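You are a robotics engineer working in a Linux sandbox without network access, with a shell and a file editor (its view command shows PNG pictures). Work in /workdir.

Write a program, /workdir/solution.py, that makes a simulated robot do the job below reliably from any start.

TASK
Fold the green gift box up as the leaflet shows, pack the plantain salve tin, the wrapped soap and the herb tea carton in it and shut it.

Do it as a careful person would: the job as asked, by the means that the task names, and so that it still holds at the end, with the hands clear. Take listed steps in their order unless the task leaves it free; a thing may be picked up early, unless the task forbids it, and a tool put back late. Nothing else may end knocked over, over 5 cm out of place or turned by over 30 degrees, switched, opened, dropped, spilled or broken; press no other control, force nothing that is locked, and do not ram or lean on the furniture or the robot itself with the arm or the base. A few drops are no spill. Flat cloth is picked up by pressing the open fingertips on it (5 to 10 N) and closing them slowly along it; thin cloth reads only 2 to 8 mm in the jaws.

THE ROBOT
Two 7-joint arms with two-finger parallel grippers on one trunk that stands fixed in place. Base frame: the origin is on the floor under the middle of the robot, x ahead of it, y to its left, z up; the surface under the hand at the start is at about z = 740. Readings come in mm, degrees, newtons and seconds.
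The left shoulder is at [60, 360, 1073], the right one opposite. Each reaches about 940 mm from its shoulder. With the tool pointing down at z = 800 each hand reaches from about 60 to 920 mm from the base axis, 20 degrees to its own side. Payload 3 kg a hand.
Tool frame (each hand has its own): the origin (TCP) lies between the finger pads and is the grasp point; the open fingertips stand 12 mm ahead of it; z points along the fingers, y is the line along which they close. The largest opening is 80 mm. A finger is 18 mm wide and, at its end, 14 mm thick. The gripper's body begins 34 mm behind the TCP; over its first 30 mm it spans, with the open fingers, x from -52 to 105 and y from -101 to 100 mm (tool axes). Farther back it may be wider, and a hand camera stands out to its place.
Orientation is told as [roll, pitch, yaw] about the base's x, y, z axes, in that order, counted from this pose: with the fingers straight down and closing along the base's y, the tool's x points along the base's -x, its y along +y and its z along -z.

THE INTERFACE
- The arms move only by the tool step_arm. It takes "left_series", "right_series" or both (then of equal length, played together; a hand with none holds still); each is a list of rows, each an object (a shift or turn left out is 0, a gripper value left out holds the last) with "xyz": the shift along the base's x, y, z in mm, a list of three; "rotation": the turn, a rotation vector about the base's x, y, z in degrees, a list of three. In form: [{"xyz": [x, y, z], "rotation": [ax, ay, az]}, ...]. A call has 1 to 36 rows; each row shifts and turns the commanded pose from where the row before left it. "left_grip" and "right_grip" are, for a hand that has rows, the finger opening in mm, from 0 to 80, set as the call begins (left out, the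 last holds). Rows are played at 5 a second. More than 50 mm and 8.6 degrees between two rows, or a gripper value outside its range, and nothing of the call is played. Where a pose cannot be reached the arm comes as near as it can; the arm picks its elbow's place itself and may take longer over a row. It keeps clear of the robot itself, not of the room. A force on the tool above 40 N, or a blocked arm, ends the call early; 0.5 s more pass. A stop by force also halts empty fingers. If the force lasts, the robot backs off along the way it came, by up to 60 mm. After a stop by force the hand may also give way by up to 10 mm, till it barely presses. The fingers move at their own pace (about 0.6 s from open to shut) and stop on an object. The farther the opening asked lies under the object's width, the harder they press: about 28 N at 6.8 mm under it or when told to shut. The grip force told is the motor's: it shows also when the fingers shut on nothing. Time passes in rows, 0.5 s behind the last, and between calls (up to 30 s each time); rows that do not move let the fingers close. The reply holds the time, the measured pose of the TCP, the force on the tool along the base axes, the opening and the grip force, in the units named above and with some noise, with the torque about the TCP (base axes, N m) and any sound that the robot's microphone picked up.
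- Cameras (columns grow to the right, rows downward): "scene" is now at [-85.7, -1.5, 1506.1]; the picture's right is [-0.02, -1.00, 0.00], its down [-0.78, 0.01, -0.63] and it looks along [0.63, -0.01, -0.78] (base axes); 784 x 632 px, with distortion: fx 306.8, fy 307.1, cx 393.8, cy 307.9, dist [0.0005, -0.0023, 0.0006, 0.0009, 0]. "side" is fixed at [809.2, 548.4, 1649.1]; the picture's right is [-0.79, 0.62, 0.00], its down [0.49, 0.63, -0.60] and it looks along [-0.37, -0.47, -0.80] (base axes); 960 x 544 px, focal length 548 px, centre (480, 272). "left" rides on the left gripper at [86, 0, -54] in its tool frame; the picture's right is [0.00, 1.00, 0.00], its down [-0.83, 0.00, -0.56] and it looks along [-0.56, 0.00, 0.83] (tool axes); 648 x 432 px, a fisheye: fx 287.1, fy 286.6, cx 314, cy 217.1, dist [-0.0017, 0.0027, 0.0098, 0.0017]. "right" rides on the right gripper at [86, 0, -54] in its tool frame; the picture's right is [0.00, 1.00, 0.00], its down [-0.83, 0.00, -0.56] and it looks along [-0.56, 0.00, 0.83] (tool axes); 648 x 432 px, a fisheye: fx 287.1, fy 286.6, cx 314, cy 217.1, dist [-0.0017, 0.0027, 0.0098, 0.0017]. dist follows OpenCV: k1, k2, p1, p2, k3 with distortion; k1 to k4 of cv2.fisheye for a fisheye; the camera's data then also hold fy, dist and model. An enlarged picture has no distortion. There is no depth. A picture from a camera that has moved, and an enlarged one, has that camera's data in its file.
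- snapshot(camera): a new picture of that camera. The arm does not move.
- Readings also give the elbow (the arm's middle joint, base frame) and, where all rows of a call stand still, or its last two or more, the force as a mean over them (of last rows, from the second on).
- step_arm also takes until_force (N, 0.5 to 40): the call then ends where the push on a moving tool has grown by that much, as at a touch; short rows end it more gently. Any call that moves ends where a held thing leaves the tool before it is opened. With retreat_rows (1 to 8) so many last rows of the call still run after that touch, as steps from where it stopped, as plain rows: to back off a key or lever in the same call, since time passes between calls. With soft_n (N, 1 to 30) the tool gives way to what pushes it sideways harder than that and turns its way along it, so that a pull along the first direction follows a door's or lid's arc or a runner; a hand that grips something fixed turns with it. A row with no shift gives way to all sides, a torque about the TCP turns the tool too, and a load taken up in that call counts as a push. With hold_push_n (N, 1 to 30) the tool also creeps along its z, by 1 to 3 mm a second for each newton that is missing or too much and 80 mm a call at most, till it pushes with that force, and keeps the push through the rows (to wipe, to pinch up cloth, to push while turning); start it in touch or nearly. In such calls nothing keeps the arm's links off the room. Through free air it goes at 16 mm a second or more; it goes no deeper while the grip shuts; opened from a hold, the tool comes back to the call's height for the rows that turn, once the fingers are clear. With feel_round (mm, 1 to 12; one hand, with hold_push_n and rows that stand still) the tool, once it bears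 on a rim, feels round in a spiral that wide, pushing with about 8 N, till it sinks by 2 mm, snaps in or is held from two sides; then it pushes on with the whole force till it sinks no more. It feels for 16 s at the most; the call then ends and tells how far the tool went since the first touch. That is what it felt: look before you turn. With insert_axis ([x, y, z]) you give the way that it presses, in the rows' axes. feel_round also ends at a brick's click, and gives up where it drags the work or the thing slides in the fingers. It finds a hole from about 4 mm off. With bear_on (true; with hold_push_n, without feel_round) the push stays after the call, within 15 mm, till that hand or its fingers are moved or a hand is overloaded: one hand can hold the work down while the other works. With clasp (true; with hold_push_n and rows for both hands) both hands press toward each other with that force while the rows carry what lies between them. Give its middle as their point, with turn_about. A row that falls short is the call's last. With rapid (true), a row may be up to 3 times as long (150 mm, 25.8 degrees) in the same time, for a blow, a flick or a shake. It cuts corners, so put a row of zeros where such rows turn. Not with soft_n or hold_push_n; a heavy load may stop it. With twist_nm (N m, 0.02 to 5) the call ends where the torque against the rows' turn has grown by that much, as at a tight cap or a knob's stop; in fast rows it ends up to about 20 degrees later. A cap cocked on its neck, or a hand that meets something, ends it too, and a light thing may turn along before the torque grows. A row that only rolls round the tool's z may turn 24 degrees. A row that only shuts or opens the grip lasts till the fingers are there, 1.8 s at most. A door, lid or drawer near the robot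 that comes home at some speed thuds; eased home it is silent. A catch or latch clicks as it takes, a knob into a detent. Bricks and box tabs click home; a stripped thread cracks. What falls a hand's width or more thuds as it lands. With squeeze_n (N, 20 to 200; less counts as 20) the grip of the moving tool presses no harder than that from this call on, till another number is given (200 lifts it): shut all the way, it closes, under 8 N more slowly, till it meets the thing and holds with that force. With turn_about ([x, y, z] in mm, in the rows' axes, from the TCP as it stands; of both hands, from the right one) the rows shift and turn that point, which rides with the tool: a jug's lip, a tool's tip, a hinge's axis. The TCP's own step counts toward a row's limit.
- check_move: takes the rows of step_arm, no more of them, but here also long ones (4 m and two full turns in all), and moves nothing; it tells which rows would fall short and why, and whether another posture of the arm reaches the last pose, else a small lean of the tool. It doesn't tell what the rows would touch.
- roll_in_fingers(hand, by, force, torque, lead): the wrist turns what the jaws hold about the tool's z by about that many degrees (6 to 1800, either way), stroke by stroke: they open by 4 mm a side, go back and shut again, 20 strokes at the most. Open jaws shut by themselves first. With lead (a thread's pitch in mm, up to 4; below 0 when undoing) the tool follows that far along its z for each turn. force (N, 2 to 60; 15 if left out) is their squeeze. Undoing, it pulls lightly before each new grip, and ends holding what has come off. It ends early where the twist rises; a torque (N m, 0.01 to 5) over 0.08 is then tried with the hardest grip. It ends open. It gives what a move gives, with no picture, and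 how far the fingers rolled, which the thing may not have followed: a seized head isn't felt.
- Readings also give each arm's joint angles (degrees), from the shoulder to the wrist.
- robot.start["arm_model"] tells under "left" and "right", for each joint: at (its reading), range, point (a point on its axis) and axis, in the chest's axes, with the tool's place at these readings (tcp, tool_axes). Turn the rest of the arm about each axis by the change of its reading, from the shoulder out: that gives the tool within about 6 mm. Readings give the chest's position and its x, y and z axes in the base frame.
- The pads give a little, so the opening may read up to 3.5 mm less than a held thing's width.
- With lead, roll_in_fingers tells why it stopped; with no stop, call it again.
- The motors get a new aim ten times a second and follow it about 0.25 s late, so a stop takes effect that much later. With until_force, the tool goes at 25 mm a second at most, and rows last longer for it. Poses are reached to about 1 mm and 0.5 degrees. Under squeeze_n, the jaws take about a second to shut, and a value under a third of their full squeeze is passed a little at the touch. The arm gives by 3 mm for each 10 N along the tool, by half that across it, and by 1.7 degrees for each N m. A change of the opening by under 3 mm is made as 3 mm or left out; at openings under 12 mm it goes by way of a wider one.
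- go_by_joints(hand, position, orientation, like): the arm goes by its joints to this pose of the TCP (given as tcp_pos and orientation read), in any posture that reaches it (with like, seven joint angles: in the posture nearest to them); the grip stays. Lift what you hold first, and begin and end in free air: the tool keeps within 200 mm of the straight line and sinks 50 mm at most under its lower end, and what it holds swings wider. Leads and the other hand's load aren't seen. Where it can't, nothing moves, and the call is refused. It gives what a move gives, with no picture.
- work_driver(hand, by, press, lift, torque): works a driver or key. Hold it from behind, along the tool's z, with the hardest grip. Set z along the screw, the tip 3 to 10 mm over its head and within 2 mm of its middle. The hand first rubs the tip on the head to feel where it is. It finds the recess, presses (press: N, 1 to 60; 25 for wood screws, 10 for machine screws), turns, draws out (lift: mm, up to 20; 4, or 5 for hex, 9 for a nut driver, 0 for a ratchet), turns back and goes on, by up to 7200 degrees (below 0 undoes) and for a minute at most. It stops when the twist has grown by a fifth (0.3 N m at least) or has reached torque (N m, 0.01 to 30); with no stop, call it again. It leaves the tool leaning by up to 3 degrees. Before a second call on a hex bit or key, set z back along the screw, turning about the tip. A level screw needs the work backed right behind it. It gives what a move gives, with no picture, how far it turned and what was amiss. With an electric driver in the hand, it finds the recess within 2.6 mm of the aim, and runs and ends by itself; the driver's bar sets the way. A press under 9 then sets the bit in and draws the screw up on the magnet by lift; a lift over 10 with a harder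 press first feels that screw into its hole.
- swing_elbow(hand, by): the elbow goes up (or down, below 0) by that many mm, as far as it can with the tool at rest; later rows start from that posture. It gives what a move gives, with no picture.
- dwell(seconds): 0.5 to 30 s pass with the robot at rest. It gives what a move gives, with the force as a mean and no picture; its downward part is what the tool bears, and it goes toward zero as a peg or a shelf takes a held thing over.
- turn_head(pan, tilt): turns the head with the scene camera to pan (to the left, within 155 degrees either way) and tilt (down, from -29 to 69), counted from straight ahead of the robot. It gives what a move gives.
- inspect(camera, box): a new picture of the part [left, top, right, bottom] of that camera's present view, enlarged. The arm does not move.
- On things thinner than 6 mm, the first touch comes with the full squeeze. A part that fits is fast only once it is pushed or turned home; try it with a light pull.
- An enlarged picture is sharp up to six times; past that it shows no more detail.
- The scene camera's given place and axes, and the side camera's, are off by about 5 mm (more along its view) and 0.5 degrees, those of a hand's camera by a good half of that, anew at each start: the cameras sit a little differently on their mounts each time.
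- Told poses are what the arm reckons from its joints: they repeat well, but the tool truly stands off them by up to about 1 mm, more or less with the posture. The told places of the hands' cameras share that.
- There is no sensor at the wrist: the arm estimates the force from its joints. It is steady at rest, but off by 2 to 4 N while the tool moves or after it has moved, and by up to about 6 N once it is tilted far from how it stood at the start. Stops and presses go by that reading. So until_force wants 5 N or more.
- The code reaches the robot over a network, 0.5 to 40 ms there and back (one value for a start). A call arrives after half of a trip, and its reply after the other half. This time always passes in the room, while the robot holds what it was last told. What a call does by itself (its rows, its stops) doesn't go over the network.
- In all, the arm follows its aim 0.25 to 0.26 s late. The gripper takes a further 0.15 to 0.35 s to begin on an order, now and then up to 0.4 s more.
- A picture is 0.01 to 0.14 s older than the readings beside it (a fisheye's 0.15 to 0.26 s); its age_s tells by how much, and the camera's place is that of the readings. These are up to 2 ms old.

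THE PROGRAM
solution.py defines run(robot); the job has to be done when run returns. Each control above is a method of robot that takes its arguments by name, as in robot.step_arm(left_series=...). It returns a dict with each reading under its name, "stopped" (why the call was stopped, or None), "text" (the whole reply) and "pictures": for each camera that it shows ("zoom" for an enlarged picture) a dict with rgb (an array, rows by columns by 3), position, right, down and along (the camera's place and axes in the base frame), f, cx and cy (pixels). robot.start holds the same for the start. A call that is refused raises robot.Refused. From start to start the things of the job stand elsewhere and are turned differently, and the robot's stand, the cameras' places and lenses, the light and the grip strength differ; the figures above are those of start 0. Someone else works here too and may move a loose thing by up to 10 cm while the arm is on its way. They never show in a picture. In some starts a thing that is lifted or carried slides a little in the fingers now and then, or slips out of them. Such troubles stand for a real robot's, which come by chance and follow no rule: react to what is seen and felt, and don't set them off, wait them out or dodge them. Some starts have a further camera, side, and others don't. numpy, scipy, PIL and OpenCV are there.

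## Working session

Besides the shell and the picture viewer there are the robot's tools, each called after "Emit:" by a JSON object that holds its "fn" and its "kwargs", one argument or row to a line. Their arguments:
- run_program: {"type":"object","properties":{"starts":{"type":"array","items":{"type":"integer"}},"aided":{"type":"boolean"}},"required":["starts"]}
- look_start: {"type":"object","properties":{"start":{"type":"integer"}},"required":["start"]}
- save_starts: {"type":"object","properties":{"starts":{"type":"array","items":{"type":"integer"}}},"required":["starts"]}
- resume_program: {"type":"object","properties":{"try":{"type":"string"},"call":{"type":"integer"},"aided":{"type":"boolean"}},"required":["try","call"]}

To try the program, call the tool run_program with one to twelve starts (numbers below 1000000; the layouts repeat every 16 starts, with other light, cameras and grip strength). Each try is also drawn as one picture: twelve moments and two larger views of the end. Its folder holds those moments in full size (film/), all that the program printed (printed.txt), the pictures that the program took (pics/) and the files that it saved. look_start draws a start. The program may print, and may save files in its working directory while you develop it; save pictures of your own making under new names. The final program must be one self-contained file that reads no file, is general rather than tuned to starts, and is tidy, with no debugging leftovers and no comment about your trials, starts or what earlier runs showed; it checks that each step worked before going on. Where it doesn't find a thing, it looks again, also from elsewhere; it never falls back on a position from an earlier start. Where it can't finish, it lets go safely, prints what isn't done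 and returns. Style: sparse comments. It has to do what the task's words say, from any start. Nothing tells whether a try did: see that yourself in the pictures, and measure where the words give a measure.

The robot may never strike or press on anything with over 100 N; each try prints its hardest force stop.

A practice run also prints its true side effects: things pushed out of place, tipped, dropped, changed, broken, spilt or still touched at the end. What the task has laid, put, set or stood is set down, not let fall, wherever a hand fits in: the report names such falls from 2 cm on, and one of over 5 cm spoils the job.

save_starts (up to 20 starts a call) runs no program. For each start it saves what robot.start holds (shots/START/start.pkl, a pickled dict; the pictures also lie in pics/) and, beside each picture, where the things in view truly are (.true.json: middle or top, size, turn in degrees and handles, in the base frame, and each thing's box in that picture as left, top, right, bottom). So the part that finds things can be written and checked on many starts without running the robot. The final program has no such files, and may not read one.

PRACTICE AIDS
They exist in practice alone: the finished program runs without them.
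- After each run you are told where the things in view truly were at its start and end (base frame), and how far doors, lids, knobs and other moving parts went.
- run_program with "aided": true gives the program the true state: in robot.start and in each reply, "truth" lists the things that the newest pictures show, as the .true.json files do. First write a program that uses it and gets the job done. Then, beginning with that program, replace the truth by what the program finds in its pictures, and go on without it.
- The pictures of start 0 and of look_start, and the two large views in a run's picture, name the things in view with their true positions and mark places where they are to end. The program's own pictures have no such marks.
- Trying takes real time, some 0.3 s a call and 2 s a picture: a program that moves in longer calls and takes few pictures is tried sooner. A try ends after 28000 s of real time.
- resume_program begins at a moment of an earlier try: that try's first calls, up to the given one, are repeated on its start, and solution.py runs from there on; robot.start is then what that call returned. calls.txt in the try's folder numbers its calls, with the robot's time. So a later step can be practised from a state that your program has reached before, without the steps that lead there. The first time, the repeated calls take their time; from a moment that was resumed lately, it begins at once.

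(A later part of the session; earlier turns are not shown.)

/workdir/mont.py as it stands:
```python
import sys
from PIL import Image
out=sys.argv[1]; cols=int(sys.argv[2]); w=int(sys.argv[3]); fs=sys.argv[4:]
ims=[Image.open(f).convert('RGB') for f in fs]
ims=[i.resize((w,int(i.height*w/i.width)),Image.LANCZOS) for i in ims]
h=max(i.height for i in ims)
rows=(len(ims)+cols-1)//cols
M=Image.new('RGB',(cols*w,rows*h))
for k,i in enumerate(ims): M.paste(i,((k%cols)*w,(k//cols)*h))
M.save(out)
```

```bash
cd /workdir; ls -R runs/002_start15; cat runs/002_start15/calls.txt; head -c 2500 runs/002_start15/printed.txt
```

```text
runs/002_start15:
calls.txt
film
film.png
pics
printed.txt
solution.py

runs/002_start15/film:
00_0s.png
01_0s.png
02_0s.png
03_3s.png
04_3s.png
05_3s.png
06_3s.png
07_3s.png
08_3s.png
09_4s.png
10_4s.png
11_4s.png

runs/002_start15/pics:
000_left.json
000_left.png
000_right.json
000_right.png
000_scene.json
000_scene.png
000_side.json
000_side.png
003_scene.json
003_scene.png
004_zoom.json
004_zoom.png
005_zoom.json
005_zoom.png
006_zoom.json
006_zoom.png
1 2.3 s step_arm
2 3.5 s turn_head
3 3.5 s snapshot
4 3.5 s inspect
5 3.5 s inspect
6 3.5 s inspect
[
{
"name": "green gift box",
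"centre": [
611.0,
-10.0,
741.0
],
"size": [
186.0,
105.0,
3.0
],
"yaw
time_s: 2.3
left_tcp_pos: [458.1, 457.3, 1093.0]
left_orientation: [0.0, 0.0, -0.1]
left_ft_force: [-0.5, -1.4, 1.0]
left_moment: [0.12, -0.04, 0.04]
left_grip_width: 79.9
left_finger_force: 0.1
left_joint angles: [-0.7, -25.7, -11.9, 141.0, -5.7, 64.3, -9.0]
left_elbow: [-5.1, 375.9, 1393.0]
right_tcp_pos: [454.7, -405.4, 1047.0]
right_orientation: [0.1, 0.0, 0.0]
right_ft_force: [0.3, 2.1, -0.9]
right_moment: [-0.17, -0.02, -0.21]
right_grip_width: 79.9
right_finger_force: 0.0
right_joint angles: [4.9, -25.2, -11.1, 147.8, -5.5, 57.1, -2.2]
right_elbow: [0.1, -381.1, 1392.8]
left joints allow a turn about the tool's z of: [250.0, -140.0]
right joints allow a turn about the tool's z of: [130.0, -250.0]
chest position: [-0.1, -0.1, 1073.0]
chest axes: [[1.0, 0.0, 0.0], [0.0, 1.0, 0.0], [0.0, 0.0, 1.0]]
head pan, tilt: [-2.9, 46.5] []
4.54 times; it has an f, cx and cy of its own {'position': array([-7.3100e+01,  1.0000e-01,  1.5296e+03]), 'right': array([ 0.001, -1.   ,  0.   ]), 'down': array([-5.748e-01, -6.000e-04, -8.183e-01]), 'along': array([ 8.183e-01,  8.000e-04, -5.748e-01]), 'f': 1620.9, 'cx': 386.8, 'cy': 354.0, 'age_s': 0.064, 'rgb': (636, 784, 3)}
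[{"name": "green gift box", "centre": [611.0, -10.0, 741.0], "size": [186.0, 105.0, 3.0], "yaw": -89.0, "tilt": 0, "foot_top_z": [740.0, 743.0]}, {"name": "plantain salve tin", "centre": [721.0, 208.0, 749.0], "size": [53.0, 53.0, 18.0], "yaw": -94.0, "tilt": 0, "foot_top_z": [740.0, 758.0]}, {"name": "green gift box inside", "top": [615.0, -10.0, 743.0], "size": [142.0, 78.0], "yaw": -89.0}, {"name": "wrapped soap", "centre": [591.0, 286.0, 749.0], "size": [70.0, 44.0, 18.0], "yaw": 25.0, "tilt": 0, "foot_top_z": [740.0, 758.0]}, {"name": "herb tea carton", "centre": [736.0, -393.0, 749.0], "size": [76.0, 42.0, 19.0], "yaw": -177.0, "tilt": 0, "foot_top_z": [740.0, 759.0]}, {"name": "green gift box right inner wall", "centre": [615.0, -195.0, 741.0], "handles": [[615.0, -216.0, 741.0]], "moves": "turns", "axis": [-1.0, -0.02, 0.0], "pivot": [614.0, -167.0, 741.0], "now": 0.0, "shut_open": [90.0, 0.0]}, {"name": "green gift box right wall top", "centre": [614.0, -164.0, 741.0], "moves": "turns", "axis": [-1.0, -0.02, 0.0], "pivot": [614.0, -161.0, 741.0], "now": 0.0, "shut_open": [90.0, 0.0]}, {"name": "green gift box right front ear", "centre": [534.0, -125.0, 741.0], "handles": [[538.0, -142.0, 741.
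```

View /workdir/runs/002_start15/film.png

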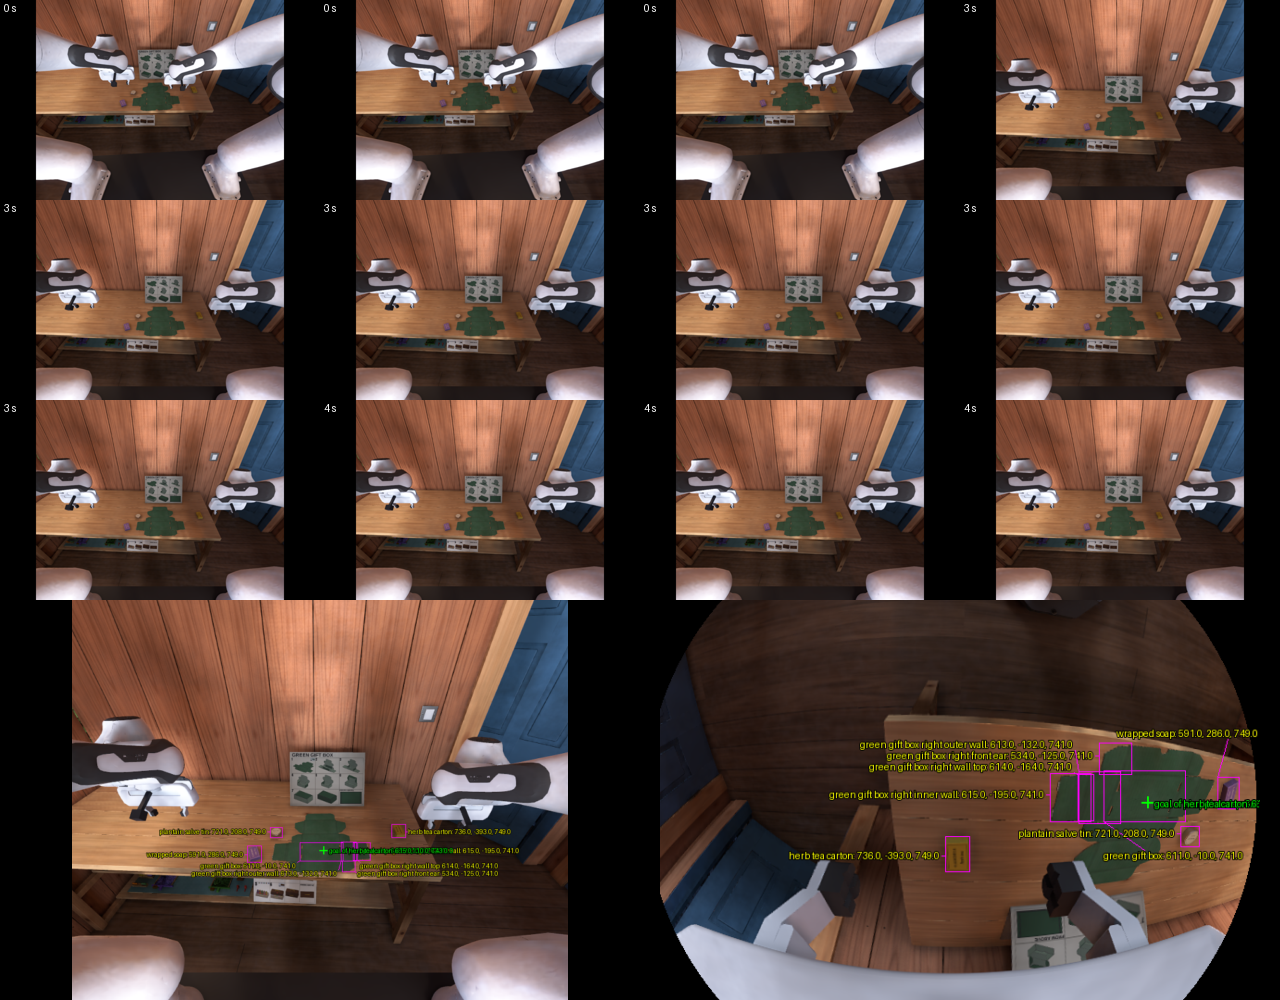

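View /workdir/runs/002_start15/pics/004_zoom.png

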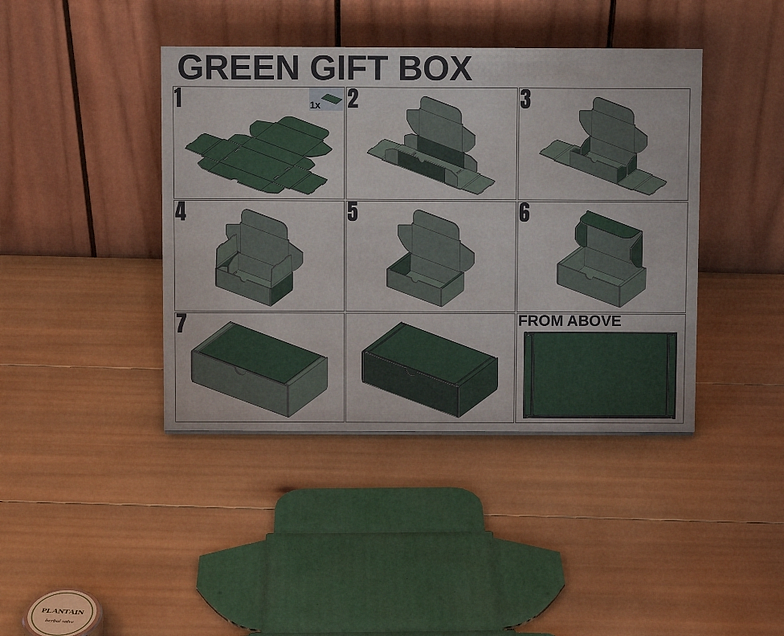

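View /workdir/runs/002_start15/pics/005_zoom.png

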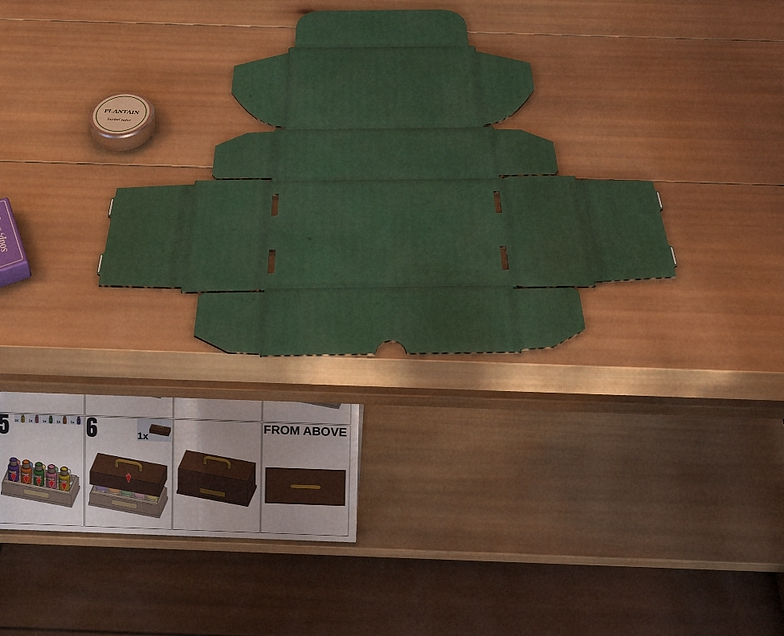

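View /workdir/runs/002_start15/pics/006_zoom.png

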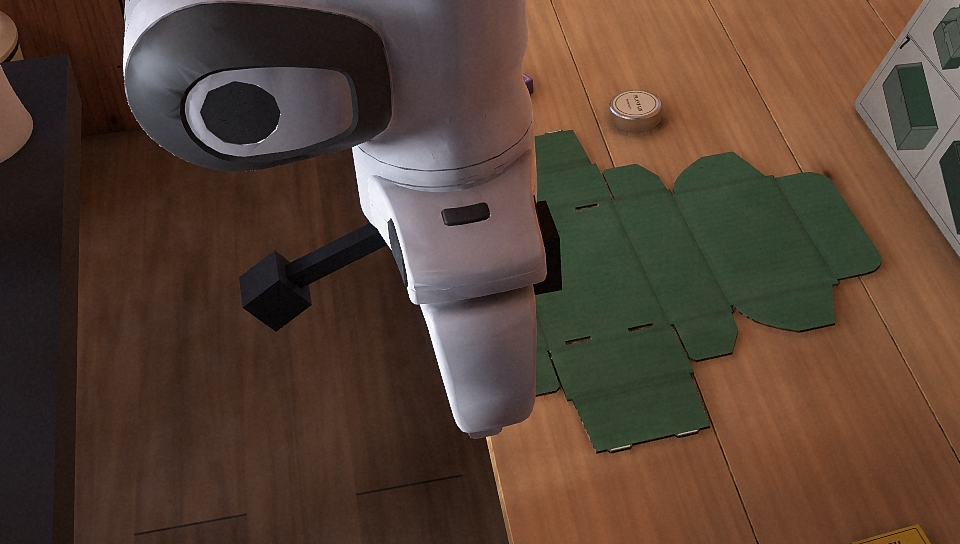

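```bash
cd /workdir; cat > geo.py <<'E'
import json,glob,pickle,collections
import numpy as np
acc=collections.defaultdict(lambda: collections.defaultdict(list))
for s in range(16):
    th={}
    for f in glob.glob(f'shots/{s}/pics/*.true.json'):
        for t in json.load(open(f))['things']:
            th[t['name']]=t
    b=th['green gift box']; a=np.radians(b['yaw']); c=np.array(b['centre'])
    R=np.array([[np.cos(a),-np.sin(a),0],[np.sin(a),np.cos(a),0],[0,0,1]])
    for n,t in th.items():
        if 'moves' in t:
            acc[n]['centre'].append(R.T@(np.array(t['centre'])-c))
            acc[n]['pivot'].append(R.T@(np.array(t['pivot'])-c))
            acc[n]['axis'].append(R.T@(np.array(t['axis'])))
            if 'handles' in t: acc[n]['h'].append(R.T@(np.array(t['handles'][0])-c))
        if 'inside' in n: acc[n]['top'].append(R.T@(np.array(t['top'])-c))
np.set_printoptions(precision=1,suppress=True)
for n in sorted(acc):
    print(n,len(acc[n].get('centre',[])),{k:np.mean(v,0).round(1).tolist() for k,v in acc[n].items()})
E
python3 geo.py
cat > solution.py <<'E'
import numpy as np, json
from scipy.spatial.transform import Rotation as Ro
def run(robot):
    r=robot.step_arm(left_series=[{"xyz":[-5,30,5]}]*8,right_series=[{"xyz":[-5,-30,5]}]*8)
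    r=robot.turn_head(pan=0,tilt=35)
    for b in ([340,236,420,300],[390,236,470,300],[340,270,420,334],[390,270,470,334]):
        r=robot.inspect(camera='scene',box=b)
    # right hand camera looking straight down over the blank
    r=robot.go_by_joints(hand='right',position=[650,-10,1000],orientation=[0,34,0])
    print(r['text'])
    r=robot.snapshot(camera='right')
    print({k:(v if k!='rgb' else v.shape) for k,v in r['pictures']['right'].items()})
    for b in ([114,17,514,417],[114,117,314,267],[314,117,514,267],[214,50,414,200],[214,220,414,370]):
        r=robot.inspect(camera='right',box=b)
        print(r['text'],{k:(v if k!='rgb' else v.shape) for k,v in r['pictures']['zoom'].items()})
    r=robot.inspect(camera='side',box=[240,100,560,370])
E
```

```text
green gift box back wall 11 {'centre': [-0.1, 80.9, 0.0], 'pivot': [0.0, 52.2, 0.0], 'axis': [1.0, -0.0, 0.0]}
green gift box front wall 9 {'centre': [-0.4, -80.7, 0.0], 'pivot': [-0.3, -52.7, 0.0], 'axis': [-1.0, 0.0, 0.0]}
green gift box inside 0 {'top': [0.1, 4.0, 2.0]}
green gift box left back ear 10 {'centre': [-112.9, 79.3, 0.0], 'pivot': [-90.2, 81.8, 0.0], 'axis': [0.0, 1.0, 0.0], 'h': [-130.6, 75.4, 0.0]}
green gift box left front ear 7 {'centre': [-112.8, -79.3, 0.0], 'pivot': [-90.0, -81.4, 0.0], 'axis': [0.0, 1.0, 0.0], 'h': [-130.5, -75.2, 0.0]}
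green gift box left inner wall 9 {'centre': [-185.2, 0.5, 0.0], 'pivot': [-157.2, 0.3, 0.0], 'axis': [0.0, 1.0, 0.0], 'h': [-205.6, 0.3, 0.0]}
green gift box left lid wing 9 {'centre': [-103.0, 160.8, 0.0], 'pivot': [-82.0, 158.7, 0.0], 'axis': [0.0, 1.0, 0.0], 'h': [-122.2, 171.4, 0.0]}
green gift box left outer wall 10 {'centre': [-122.1, 0.2, 0.0], 'pivot': [-93.3, -0.0, 0.0], 'axis': [0.0, 1.0, 0.0]}
green gift box left wall top 10 {'centre': [-154.0, 0.4, 0.0], 'pivot': [-150.3, 0.3, 0.0], 'axis': [0.0, 1.0, 0.0]}
green gift box lid 10 {'centre': [-0.0, 160.4, 0.0], 'pivot': [-0.1, 109.5, 0.0], 'axis': [1.0, -0.0, 0.0]}
green gift box right back ear 14 {'centre': [113.1, 79.4, 0.0], 'pivot': [89.8, 81.7, 0.0], 'axis': [-0.0, -1.0, 0.0], 'h': [130.5, 75.5, 0.0]}
green gift box right front ear 11 {'centre': [112.6, -79.9, 0.0], 'pivot': [89.5, -82.1, 0.0], 'axis': [-0.0, -1.0, 0.0], 'h': [130.1, -76.1, 0.0]}
green gift box right inner wall 13 {'centre': [185.1, -0.4, 0.0], 'pivot': [157.1, -0.4, 0.0], 'axis': [-0.0, -1.0, 0.0], 'h': [205.4, -0.5, 0.0]}
green gift box right lid wing 14 {'centre': [103.0, 160.8, 0.0], 'pivot': [82.2, 158.6, 0.0], 'axis': [-0.0, -1.0, 0.0], 'h': [122.2, 171.4, 0.0]}
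green gift box right outer wall 14 {'centre': [122.0, -0.4, 0.0], 'pivot': [93.2, -0.2, 0.0], 'axis': [-0.0, -1.0, 0.0]}
green gift box right wall top 15 {'centre': [153.8, -0.2, 0.0], 'pivot': [150.2, -0.2, 0.0], 'axis': [-0.0, -1.0, 0.0]}
green gift box tuck flap 8 {'centre': [-0.4, 236.1, 0.0], 'pivot': [-0.1, 210.9, 0.0], 'axis': [1.0, -0.0, 0.0], 'h': [-0.4, 253.2, 0.0]}
```

Emit:
{"fn": "run_program", "kwargs": {
  "starts": [15],
  "aided": true
}}

```text
start 15: the program crashed; ended at 3 s after 7 calls; force stops 0; side effects: none; picture: runs/003_start15/film.png
truly, at the start (base frame, mm): green gift box middle [611.0, -10.0, 741.0], turned -89.0 degrees; plantain salve tin middle [721.0, 208.0, 749.0], turned -94.0 degrees; green gift box inside top [615.0, -10.0, 743.0], turned -89.0 degrees; wrapped soap middle [591.0, 286.0, 749.0], turned 25.0 degrees; herb tea carton middle [736.0, -393.0, 749.0], turned -177.0 degrees; green gift box right front ear middle [534.0, -125.0, 741.0], turned to -0.0 degrees (shut 90.0, open 0.0); green gift box right wall top middle [614.0, -164.0, 741.0], turned to 0.0 degrees (shut 90.0, open 0.0); green gift box right outer wall middle [613.0, -132.0, 741.0], turned to -0.0 degrees (shut 90.0, open 0.0); green gift box right inner wall middle [615.0, -195.0, 741.0], turned to 0.0 degrees (shut 90.0, open 0.0); green gift box front wall middle [530.0, -12.0, 741.0], turned to -0.0 degrees (shut 90.0, open 0.0); green gift box left inner wall middle [607.0, 175.0, 741.0], turned to 0.0 degrees (shut 90.0, open 0.0); green gift box left front ear middle [529.0, 101.0, 741.0], turned to -0.0 degrees (shut 90.0, open 0.0); green gift box right back ear middle [693.0, -122.0, 741.0], turned to 0.0 degrees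 (shut 90.0, open 0.0); green gift box left wall top middle [608.0, 143.0, 741.0], turned to 0.0 degrees (shut 90.0, open 0.0); green gift box left outer wall middle [608.0, 112.0, 741.0], turned to -0.0 degrees (shut 90.0, open 0.0); green gift box back wall middle [692.0, -9.0, 741.0], turned to -0.0 degrees (shut 90.0, open 0.0)
truly, at the end (base frame, mm): green gift box middle [611.0, -10.0, 741.0], turned -89.0 degrees; plantain salve tin middle [721.0, 208.0, 749.0], turned -94.0 degrees; green gift box inside top [615.0, -10.0, 743.0], turned -89.0 degrees; wrapped soap middle [591.0, 286.0, 749.0], turned 25.0 degrees; herb tea carton middle [736.0, -393.0, 749.0], turned -177.0 degrees; green gift box right inner wall middle [615.0, -195.0, 741.0], turned to 0.0 degrees (shut 90.0, open 0.0); green gift box right wall top middle [614.0, -164.0, 741.0], turned to 0.0 degrees (shut 90.0, open 0.0); green gift box right front ear middle [534.0, -125.0, 741.0], turned to -0.0 degrees (shut 90.0, open 0.0); green gift box right outer wall middle [613.0, -132.0, 741.0], turned to -0.0 degrees (shut 90.0, open 0.0)
truly, parts that move: green gift box right front ear turns from 90 (shut) to 0 (open) degrees: -0 at the start, -0 to -0 on the way, -0 at the end; green gift box right wall top turns from 90 (shut) to 0 (open) degrees: 0 at the start, 0 to 0 on the way, 0 at the end; green gift box right outer wall turns from 90 (shut) to 0 (open) degrees: -0 at the start, -0 to -0 on the way, -0 at the end; green gift box right inner wall turns from 90 (shut) to 0 (open) degrees: 0 at the start, 0 to 0 on the way, 0 at the end; green gift box front wall turns from 90 (shut) to 0 (open) degrees: -0 at the start, -0 to -0 on the way, -0 at the end; green gift box left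 inner wall turns from 90 (shut) to 0 (open) degrees: 0 at the start, 0 to 0 on the way, 0 at the end; green gift box left front ear turns from 90 (shut) to 0 (open) degrees: -0 at the start, -0 to -0 on the way, -0 at the end; green gift box right back ear turns from 90 (shut) to 0 (open) degrees: 0 at the start, 0 to 0 on the way, 0 at the end
Traceback (most recent call last):
  File "solution.py", line 9, in run
    r=robot.go_by_joints(hand='right',position=[650,-10,1000],orientation=[0,34,0])
Refused: it found no way there; nothing moved
```

```bash
cd /workdir; python3 mont.py v/leaf.png 2 900 runs/003_start15/pics/00[3-6]_zoom.png
```

```text
(no output)
```

View /workdir/v/leaf.png

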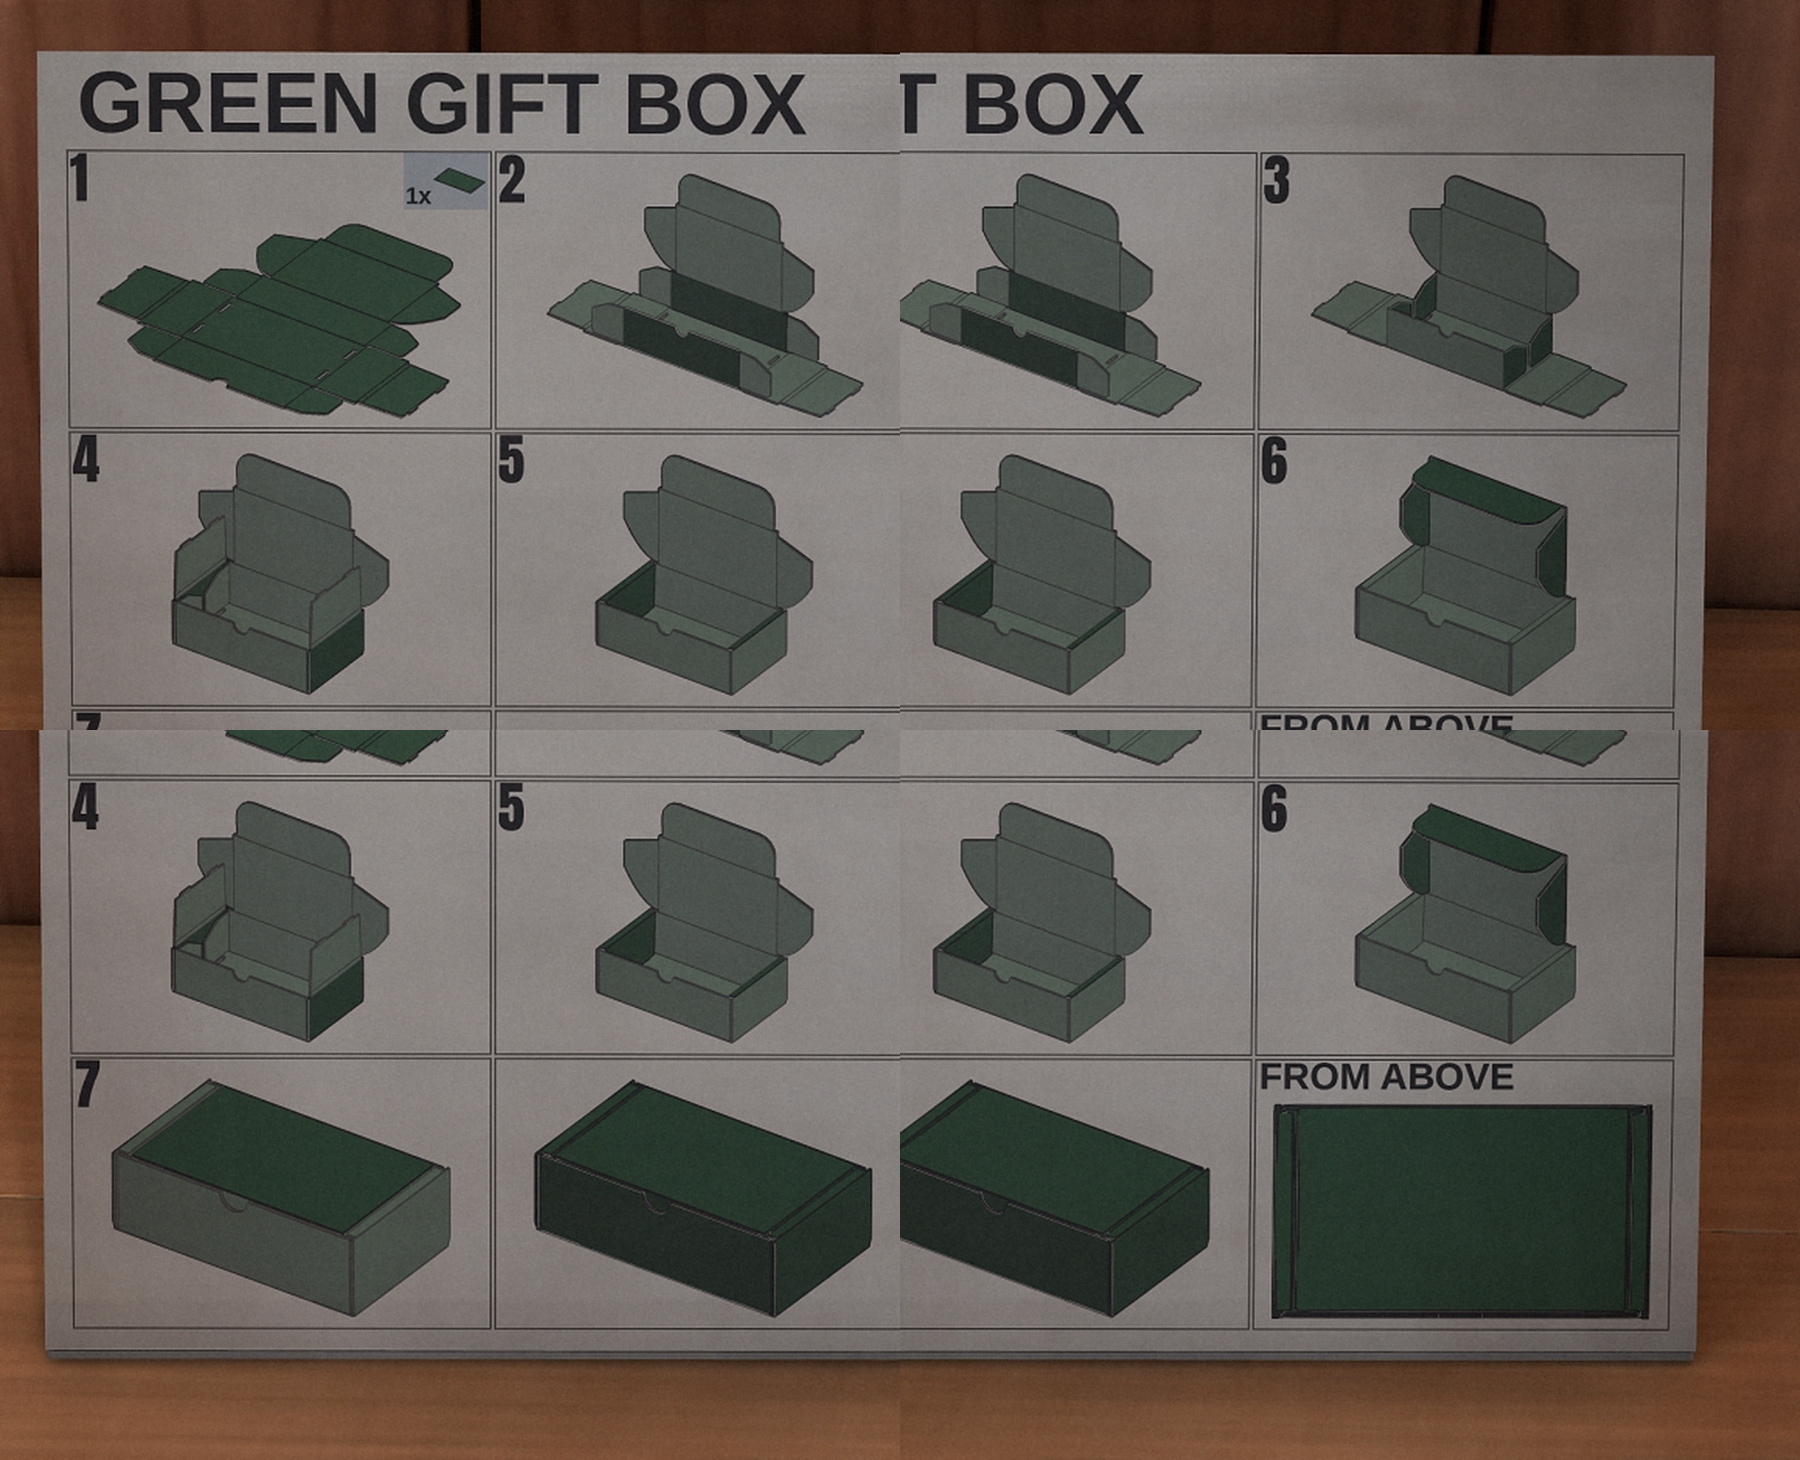

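```bash
cd /workdir; cat > lib.py <<'E'
import numpy as np, json, time
from scipy.spatial.transform import Rotation as Ro
np.set_printoptions(precision=1,suppress=True,linewidth=200)
R0=np.diag([-1.,1.,-1.])
def rot(ax,deg):
    ax={'x':[1,0,0],'y':[0,1,0],'z':[0,0,1]}.get(ax,ax) if isinstance(ax,str) else ax
    ax=np.array(ax,float); return Ro.from_rotvec(ax/np.linalg.norm(ax)*np.radians(deg)).as_matrix()
def rpy(o): return Ro.from_euler('xyz',o,degrees=True).as_matrix()@R0
class Bot:
    def __init__(s,robot):
        s.r=robot; s.last=robot.start; s.cmd={}
        for h in('left','right'): s.cmd[h]=s.pose(h)
    def pose(s,h): return np.array(s.last[h+'_tcp_pos'],float),rpy(s.last[h+'_orientation'])
    def force(s,h): return np.array(s.last[h+'_ft_force'])
    def call(s,name,**k):
        r=getattr(s.r,name)(**k)
        if 'left_tcp_pos' in r: s.last=r
        return r
    def rows(s,h,way,v,w):
        p,R=s.cmd[h]; out=[]
        for q,Q in way:
            q=p if q is None else np.array(q,float); Q=R if Q is None else Q
            rv=Ro.from_matrix(Q@R.T).as_rotvec(degrees=True)
            n=max(1,int(np.ceil(max(np.linalg.norm(q-p)/v,np.linalg.norm(rv)/w))))
            out+=[((q-p)/n,rv/n)]*n; p,R=q,Q
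        return out,(p,R)
    def move(s,left=None,right=None,v=40,w=8,lg=None,rg=None,say=None,**k):
        ways={h:x for h,x in(('left',left),('right',right)) if x is not None}
        rows={};end={}
        for h,x in ways.items(): rows[h],end[h]=s.rows(h,x,v,w)
        n=max(len(x) for x in rows.values())
        for h in rows: rows[h]+= [(np.zeros(3),np.zeros(3))]*(n-len(rows[h]))
        for i in range(0,n,36):
            a={h+'_series':[{'xyz':d.tolist(),'rotation':rv.tolist()} for d,rv in rows[h][i:i+36]] for h in rows}
            if lg is not None: a['left_grip']=lg
            if rg is not None: a['right_grip']=rg
            r=s.call('step_arm',**a,**k)
            if r['stopped']: break
        for h in ways: s.cmd[h]=s.pose(h) if (r['stopped'] or k.get('hold_push_n')) else end[h]
        if say is not None or r['stopped']:
            print(say,'t',r['time_s'],'STOP:'+r['stopped'] if r['stopped'] else '',*[f"{h} p{s.pose(h)[0]} err{s.pose(h)[0]-end[h][0]} o{np.array(r[h+'_orientation'])} F{s.force(h)} g{r[h+'_grip_width']}" for h in ways])
        extra=[l for l in r['text'].split('\n') if not l.startswith(('left','right','time_s','chest','head'))]
        if extra: print('   >>',extra)
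        return r
    def look(s,cam,box=None):
        r=s.r.inspect(camera=cam,box=box) if box else s.r.snapshot(camera=cam)
        s.truth=r.get('truth'); return r['pictures']['zoom' if box else cam]
    def angles(s):
        print('   ',{t['name'][15:]:t['now'] for t in s.truth if 'now' in t},[(t['centre'],t['yaw'],t['tilt']) for t in s.truth if t['name']=='green gift box'])
E
cat > exp.py <<'E'
def run(robot):
    b=Bot(robot)
    b.move(left=[([460,450,1090],R0)],right=[([650,-10,1000],rot('y',34)@R0)],say='a')
    print(b.last['text'])
    p=b.look('right')
    for bx in ([114,17,514,417],[114,117,314,267],[314,117,514,267],[214,50,414,200],[214,220,414,370]):
        p=b.look('right',bx); print({k:(v if k!='rgb' else v.shape) for k,v in p.items()}); b.angles()
    # left camera looks at the right hand
    b.move(right=[([600,-80,1000],R0)],left=[([600,250,1000],rot('x',-56)@rot('z',-90)@R0)],rg=0,say='b')
    b.look('left'); b.look('left',[214,117,414,317])
    b.move(right=[([600,-80,1000],rot('z',-90)@R0)],rg=30,say='c')
    b.look('left'); b.look('left',[184,87,444,347])
E
cat > mk.sh <<'E'
#!/bin/bash
cd /workdir; cat "$@" > solution.py
E
chmod +x mk.sh; ./mk.sh lib.py exp.py
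```

```text
(no output)
```

Emit:
{"fn": "run_program", "kwargs": {
  "starts": [15],
  "aided": true
}}

```text
start 15: the program ran to its end; ended at 9 s after 13 calls; force stops 0; side effects: none; picture: runs/004_start15/film.png
truly, at the start (base frame, mm): green gift box middle [611.0, -10.0, 741.0], turned -89.0 degrees; plantain salve tin middle [721.0, 208.0, 749.0], turned -94.0 degrees; green gift box inside top [615.0, -10.0, 743.0], turned -89.0 degrees; wrapped soap middle [591.0, 286.0, 749.0], turned 25.0 degrees; herb tea carton middle [736.0, -393.0, 749.0], turned -177.0 degrees; green gift box right front ear middle [534.0, -125.0, 741.0], turned to -0.0 degrees (shut 90.0, open 0.0); green gift box right wall top middle [614.0, -164.0, 741.0], turned to 0.0 degrees (shut 90.0, open 0.0); green gift box right outer wall middle [613.0, -132.0, 741.0], turned to -0.0 degrees (shut 90.0, open 0.0); green gift box right inner wall middle [615.0, -195.0, 741.0], turned to 0.0 degrees (shut 90.0, open 0.0); green gift box front wall middle [530.0, -12.0, 741.0], turned to -0.0 degrees (shut 90.0, open 0.0); green gift box left inner wall middle [607.0, 175.0, 741.0], turned to 0.0 degrees (shut 90.0, open 0.0); green gift box left front ear middle [529.0, 101.0, 741.0], turned to -0.0 degrees (shut 90.0, open 0.0); green gift box right back ear middle [693.0, -122.0, 741.0], turned to 0.0 degrees (shut 90.0, open 0.0); green gift box left wall top middle [608.0, 143.0, 741.0], turned to 0.0 degrees (shut 90.0, open 0.0); green gift box left outer wall middle [608.0, 112.0, 741.0], turned to -0.0 degrees (shut 90.0, open 0.0); green gift box back wall middle [692.0, -9.0, 741.0], turned to -0.0 degrees (shut 90.0, open 0.0)
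truly, at the end (base frame, mm): green gift box middle [611.0, -10.0, 741.0], turned -89.0 degrees; plantain salve tin middle [721.0, 208.0, 749.0], turned -94.0 degrees; green gift box inside top [615.0, -10.0, 743.0], turned -89.0 degrees; wrapped soap middle [591.0, 286.0, 749.0], turned 25.0 degrees; herb tea carton middle [736.0, -393.0, 749.0], turned -177.0 degrees; green gift box right outer wall middle [613.0, -132.0, 741.0], turned to -0.0 degrees (shut 90.0, open 0.0); green gift box left inner wall middle [607.0, 175.0, 741.0], turned to 0.0 degrees (shut 90.0, open 0.0); green gift box right front ear middle [534.0, -125.0, 741.0], turned to -0.0 degrees (shut 90.0, open 0.0); green gift box right wall top middle [614.0, -164.0, 741.0], turned to 0.0 degrees (shut 90.0, open 0.0); green gift box front wall middle [530.0, -12.0, 741.0], turned to -0.0 degrees (shut 90.0, open 0.0); green gift box right back ear middle [693.0, -122.0, 741.0], turned to 0.0 degrees (shut 90.0, open 0.0); green gift box left wall top middle [608.0, 143.0, 741.0], turned to 0.0 degrees (shut 90.0, open 0.0); green gift box right inner wall middle [615.0, -195.0, 741.0], turned to 0.0 degrees (shut 90.0, open 0.0); green gift box back wall middle [692.0, -9.0, 741.0], turned to -0.0 degrees (shut 90.0, open 0.0); green gift box left outer wall middle [608.0, 112.0, 741.0], turned to -0.0 degrees (shut 90.0, open 0.0); green gift box left front ear middle [529.0, 101.0, 741.0], turned to -0.0 degrees (shut 90.0, open 0.0)
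truly, parts that move: green gift box right front ear turns from 90 (shut) to 0 (open) degrees: -0 at the start, -0 to -0 on the way, -0 at the end; green gift box right wall top turns from 90 (shut) to 0 (open) degrees: 0 at the start, 0 to 0 on the way, 0 at the end; green gift box right outer wall turns from 90 (shut) to 0 (open) degrees: -0 at the start, -0 to -0 on the way, -0 at the end; green gift box right inner wall turns from 90 (shut) to 0 (open) degrees: 0 at the start, 0 to 0 on the way, 0 at the end; green gift box front wall turns from 90 (shut) to 0 (open) degrees: -0 at the start, -0 to -0 on the way, -0 at the end; green gift box left inner wall turns from 90 (shut) to 0 (open) degrees: 0 at the start, 0 to 0 on the way, 0 at the end; green gift box left front ear turns from 90 (shut) to 0 (open) degrees: -0 at the start, -0 to -0 on the way, -0 at the end; green gift box right back ear turns from 90 (shut) to 0 (open) degrees: 0 at the start, 0 to 0 on the way, 0 at the end
ht outer wall': -0.0, 'left back ear': 0.0, 'lid': -0.0, 'left outer wall': -0.0, 'right wall top': 0.0, 'right front ear': -0.0, 'right lid wing': 0.0, 'left wall top': 0.0} [([611.0, -10.0, 741.0], -89.0, 0)]
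{'position': array([ 603.5,  -12.7, 1092.9]), 'right': array([-0.,  1.,  0.]), 'down': array([1., 0., 0.]), 'along': array([ 0.,  0., -1.]), 'f': 736.6, 'cx': 647.8, 'cy': 408.4, 'age_s': 0.241, 'rgb': (648, 648, 3)}
    {'back wall': -0.0, 'front wall': -0.0, 'right back ear': 0.0, 'right outer wall': -0.0, 'left back ear': 0.0, 'lid': -0.0, 'left outer wall': -0.0, 'right wall top': 0.0, 'right front ear': -0.0, 'right lid wing': 0.0, 'left wall top': 0.0} [([611.0, -10.0, 741.0], -89.0, 0)]
{'position': array([ 603.6,  -12.7, 1092.7]), 'right': array([-0.,  1.,  0.]), 'down': array([1., 0., 0.]), 'along': array([ 0.,  0., -1.]), 'f': 736.6, 'cx': -0.2, 'cy': 408.4, 'age_s': 0.228, 'rgb': (648, 648, 3)}
    {'back wall': -0.0, 'front wall': -0.0, 'right back ear': 0.0, 'right outer wall': -0.0, 'left back ear': 0.0, 'lid': -0.0, 'left outer wall': -0.0, 'right wall top': 0.0, 'right front ear': -0.0, 'right lid wing': 0.0, 'left wall top': 0.0} [([611.0, -10.0, 741.0], -89.0, 0)]
{'position': array([ 603.8,  -12.6, 1092.4]), 'right': array([-0.,  1.,  0.]), 'down': array([1., 0., 0.]), 'along': array([ 0.,  0., -1.]), 'f': 783.1, 'cx': 323.8, 'cy': 618.3, 'age_s': 0.215, 'rgb': (648, 648, 3)}
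    {'back wall': -0.0, 'front wall': -0.0, 'right back ear': 0.0, 'right outer wall': -0.0, 'left back ear': 0.0, 'lid': -0.0, 'left outer wall': -0.0, 'right wall top': 0.0, 'right front ear': -0.0, 'right lid wing': 0.0, 'left wall top': 0.0} [([611.0, -10.0, 741.0], -89.0, 0)]
{'position': array([ 603.8,  -12.6, 1092.4]), 'right': array([-0.,  1.,  0.]), 'down': array([1., 0., 0.]), 'along': array([ 0.,  0., -1.]), 'f': 801.4, 'cx': 323.8, 'cy': 71.6, 'age_s': 0.225, 'rgb': (648, 648, 3)}
    {'back wall': -0.0, 'front wall': -0.0, 'right back ear': 0.0, 'right outer wall': -0.0, 'left back ear': 0.0, 'lid': -0.0, 'left outer wall': -0.0, 'right wall top': 0.0, 'right front ear': -0.0, 'right lid wing': 0.0, 'left wall top': 0.0} [([611.0, -10.0, 741.0], -89.0, 0)]
b t 5.6  left p[ 600.6  250.4 1000.4] err[0.6 0.4 0.4] o[  0.3 -56.1 -90.4] F[-1.5 -1.3  1.8] g79.9 right p[ 596.7  -83.5 1000.4] err[-3.3 -3.5  0.4] o[ 0.  -0.6  0. ] F[-0.8  0.  -0.5] g0.0
c t 8.5  right p[ 596.9  -83.7 1000.4] err[-3.1 -3.7  0.4] o[  0.1  -0.6 -90.1] F[-1.3 -0.3 -0.1] g30.0
```

```bash
cd /workdir; head -c 2200 runs/004_start15/printed.txt; ls runs/004_start15/pics; python3 mont.py v/a.png 3 648 runs/004_start15/pics/002_right.png runs/004_start15/pics/00[3-7]_zoom.png;  python3 mont.py v/b.png 2 800 runs/004_start15/pics/009*.png runs/004_start15/pics/01*.png
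```

```text
a t 2.1  left p[ 459.6  450.5 1090.2] err[-0.4  0.5  0.2] o[ 0.   0.  -0.1] F[-0.6 -1.1  1. ] g79.9 right p[ 646.2  -12.9 1000.7] err[-3.8 -2.9  0.7] o[ 0.1 33.   0.4] F[-1.9  1.2  0.9] g79.9
time_s: 2.1
left_tcp_pos: [459.6, 450.5, 1090.2]
left_orientation: [0.0, 0.0, -0.1]
left_ft_force: [-0.6, -1.1, 1.0]
left_moment: [0.07, -0.05, -0.01]
left_grip_width: 79.9
left_finger_force: 0.1
left_joint angles: [-0.4, -25.5, -11.3, 141.3, -5.4, 63.8, -8.3]
left_elbow: [-3.1, 375.9, 1393.0]
right_tcp_pos: [646.2, -12.9, 1000.7]
right_orientation: [0.1, 33.0, 0.4]
right_ft_force: [-1.9, 1.2, 0.9]
right_moment: [-0.04, -0.28, -0.18]
right_grip_width: 79.9
right_finger_force: 0.2
right_joint angles: [22.5, 60.2, 9.2, 33.9, 8.2, 115.3, 30.4]
right_elbow: [345.8, -227.9, 1159.0]
right hand out of reach, approached as far as the arm can: row 6 (row 6: the arm is stretched; short by 5.0 mm and 1.0 degrees)
left joints allow a turn about the tool's z of: [250.0, -140.0]
right joints allow a turn about the tool's z of: [90.0, -240.0]
chest position: [-0.3, -0.0, 1073.0]
chest axes: [[1.0, 0.0001, 0.0002], [-0.0001, 1.0, -0.0001], [-0.0002, 0.0001, 1.0]]
head pan, tilt: [-2.9, 46.5]
{'position': array([ 603.4,  -12.7, 1093. ]), 'right': array([-0.,  1.,  0.]), 'down': array([1., 0., 0.]), 'along': array([ 0.,  0., -1.]), 'f': 310.0, 'cx': 323.8, 'cy': 324.0, 'age_s': 0.221, 'rgb': (648, 648, 3)}
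    {'back wall': -0.0, 'front wall': -0.0, 'right back ear': 0.0, 'right outer wall': -0.0, 'left back ear': 0.0, 'lid': -0.0, 'left outer wall': -0.0, 'right wall top': 0.0, 'right front ear': -0.0, 'right lid wing': 0.0, 'left wall top': 0.0} [([611.0, -10.0, 741.0], -89.0, 0)]
{'position': array([ 603.5,  -12.7, 1092.9]), 'right': array([-0.,  1.,  0.]), 'down': array([1., 0., 0.]), 'along': array([ 0.,  0., -1.]), 'f': 736.6, 'cx': 647.8, 'cy': 408.4, 'age_s': 0.241, 'rgb': (648, 648, 3)}
    {'back wall': -0.0, 'front wall': -0.0, 'right back ear': 0.0, 'right outer wall': -0.0, 'left back ear': 0.0, 'lid': -0.0, 'left outer wall': -0.0, 'right wall top': 0.0, 'right front ear': -0.0, 'right lid wing': 0.0, 'left wall top': 0.0} [([611.0, -10.0, 741.0], -89.0, 0)]
{'position': array(000_left.json
000_left.png
000_right.json
000_right.png
000_scene.json
000_scene.png
000_side.json
000_side.png
002_right.json
002_right.png
003_zoom.json
003_zoom.png
004_zoom.json
004_zoom.png
005_zoom.json
005_zoom.png
006_zoom.json
006_zoom.png
007_zoom.json
007_zoom.png
010_left.json
010_left.png
011_zoom.json
011_zoom.png
013_left.json
013_left.png
014_zoom.json
014_zoom.pngTraceback (most recent call last):
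  File "/workdir/mont.py", line 4, in <module>
    ims=[Image.open(f).convert('RGB') for f in fs]
         ~~~~~~~~~~^^^
    fp = builtins.open(filename, "rb")
FileNotFoundError: [Errno 2] No such file or directory: 'runs/004_start15/pics/009*.png'
```

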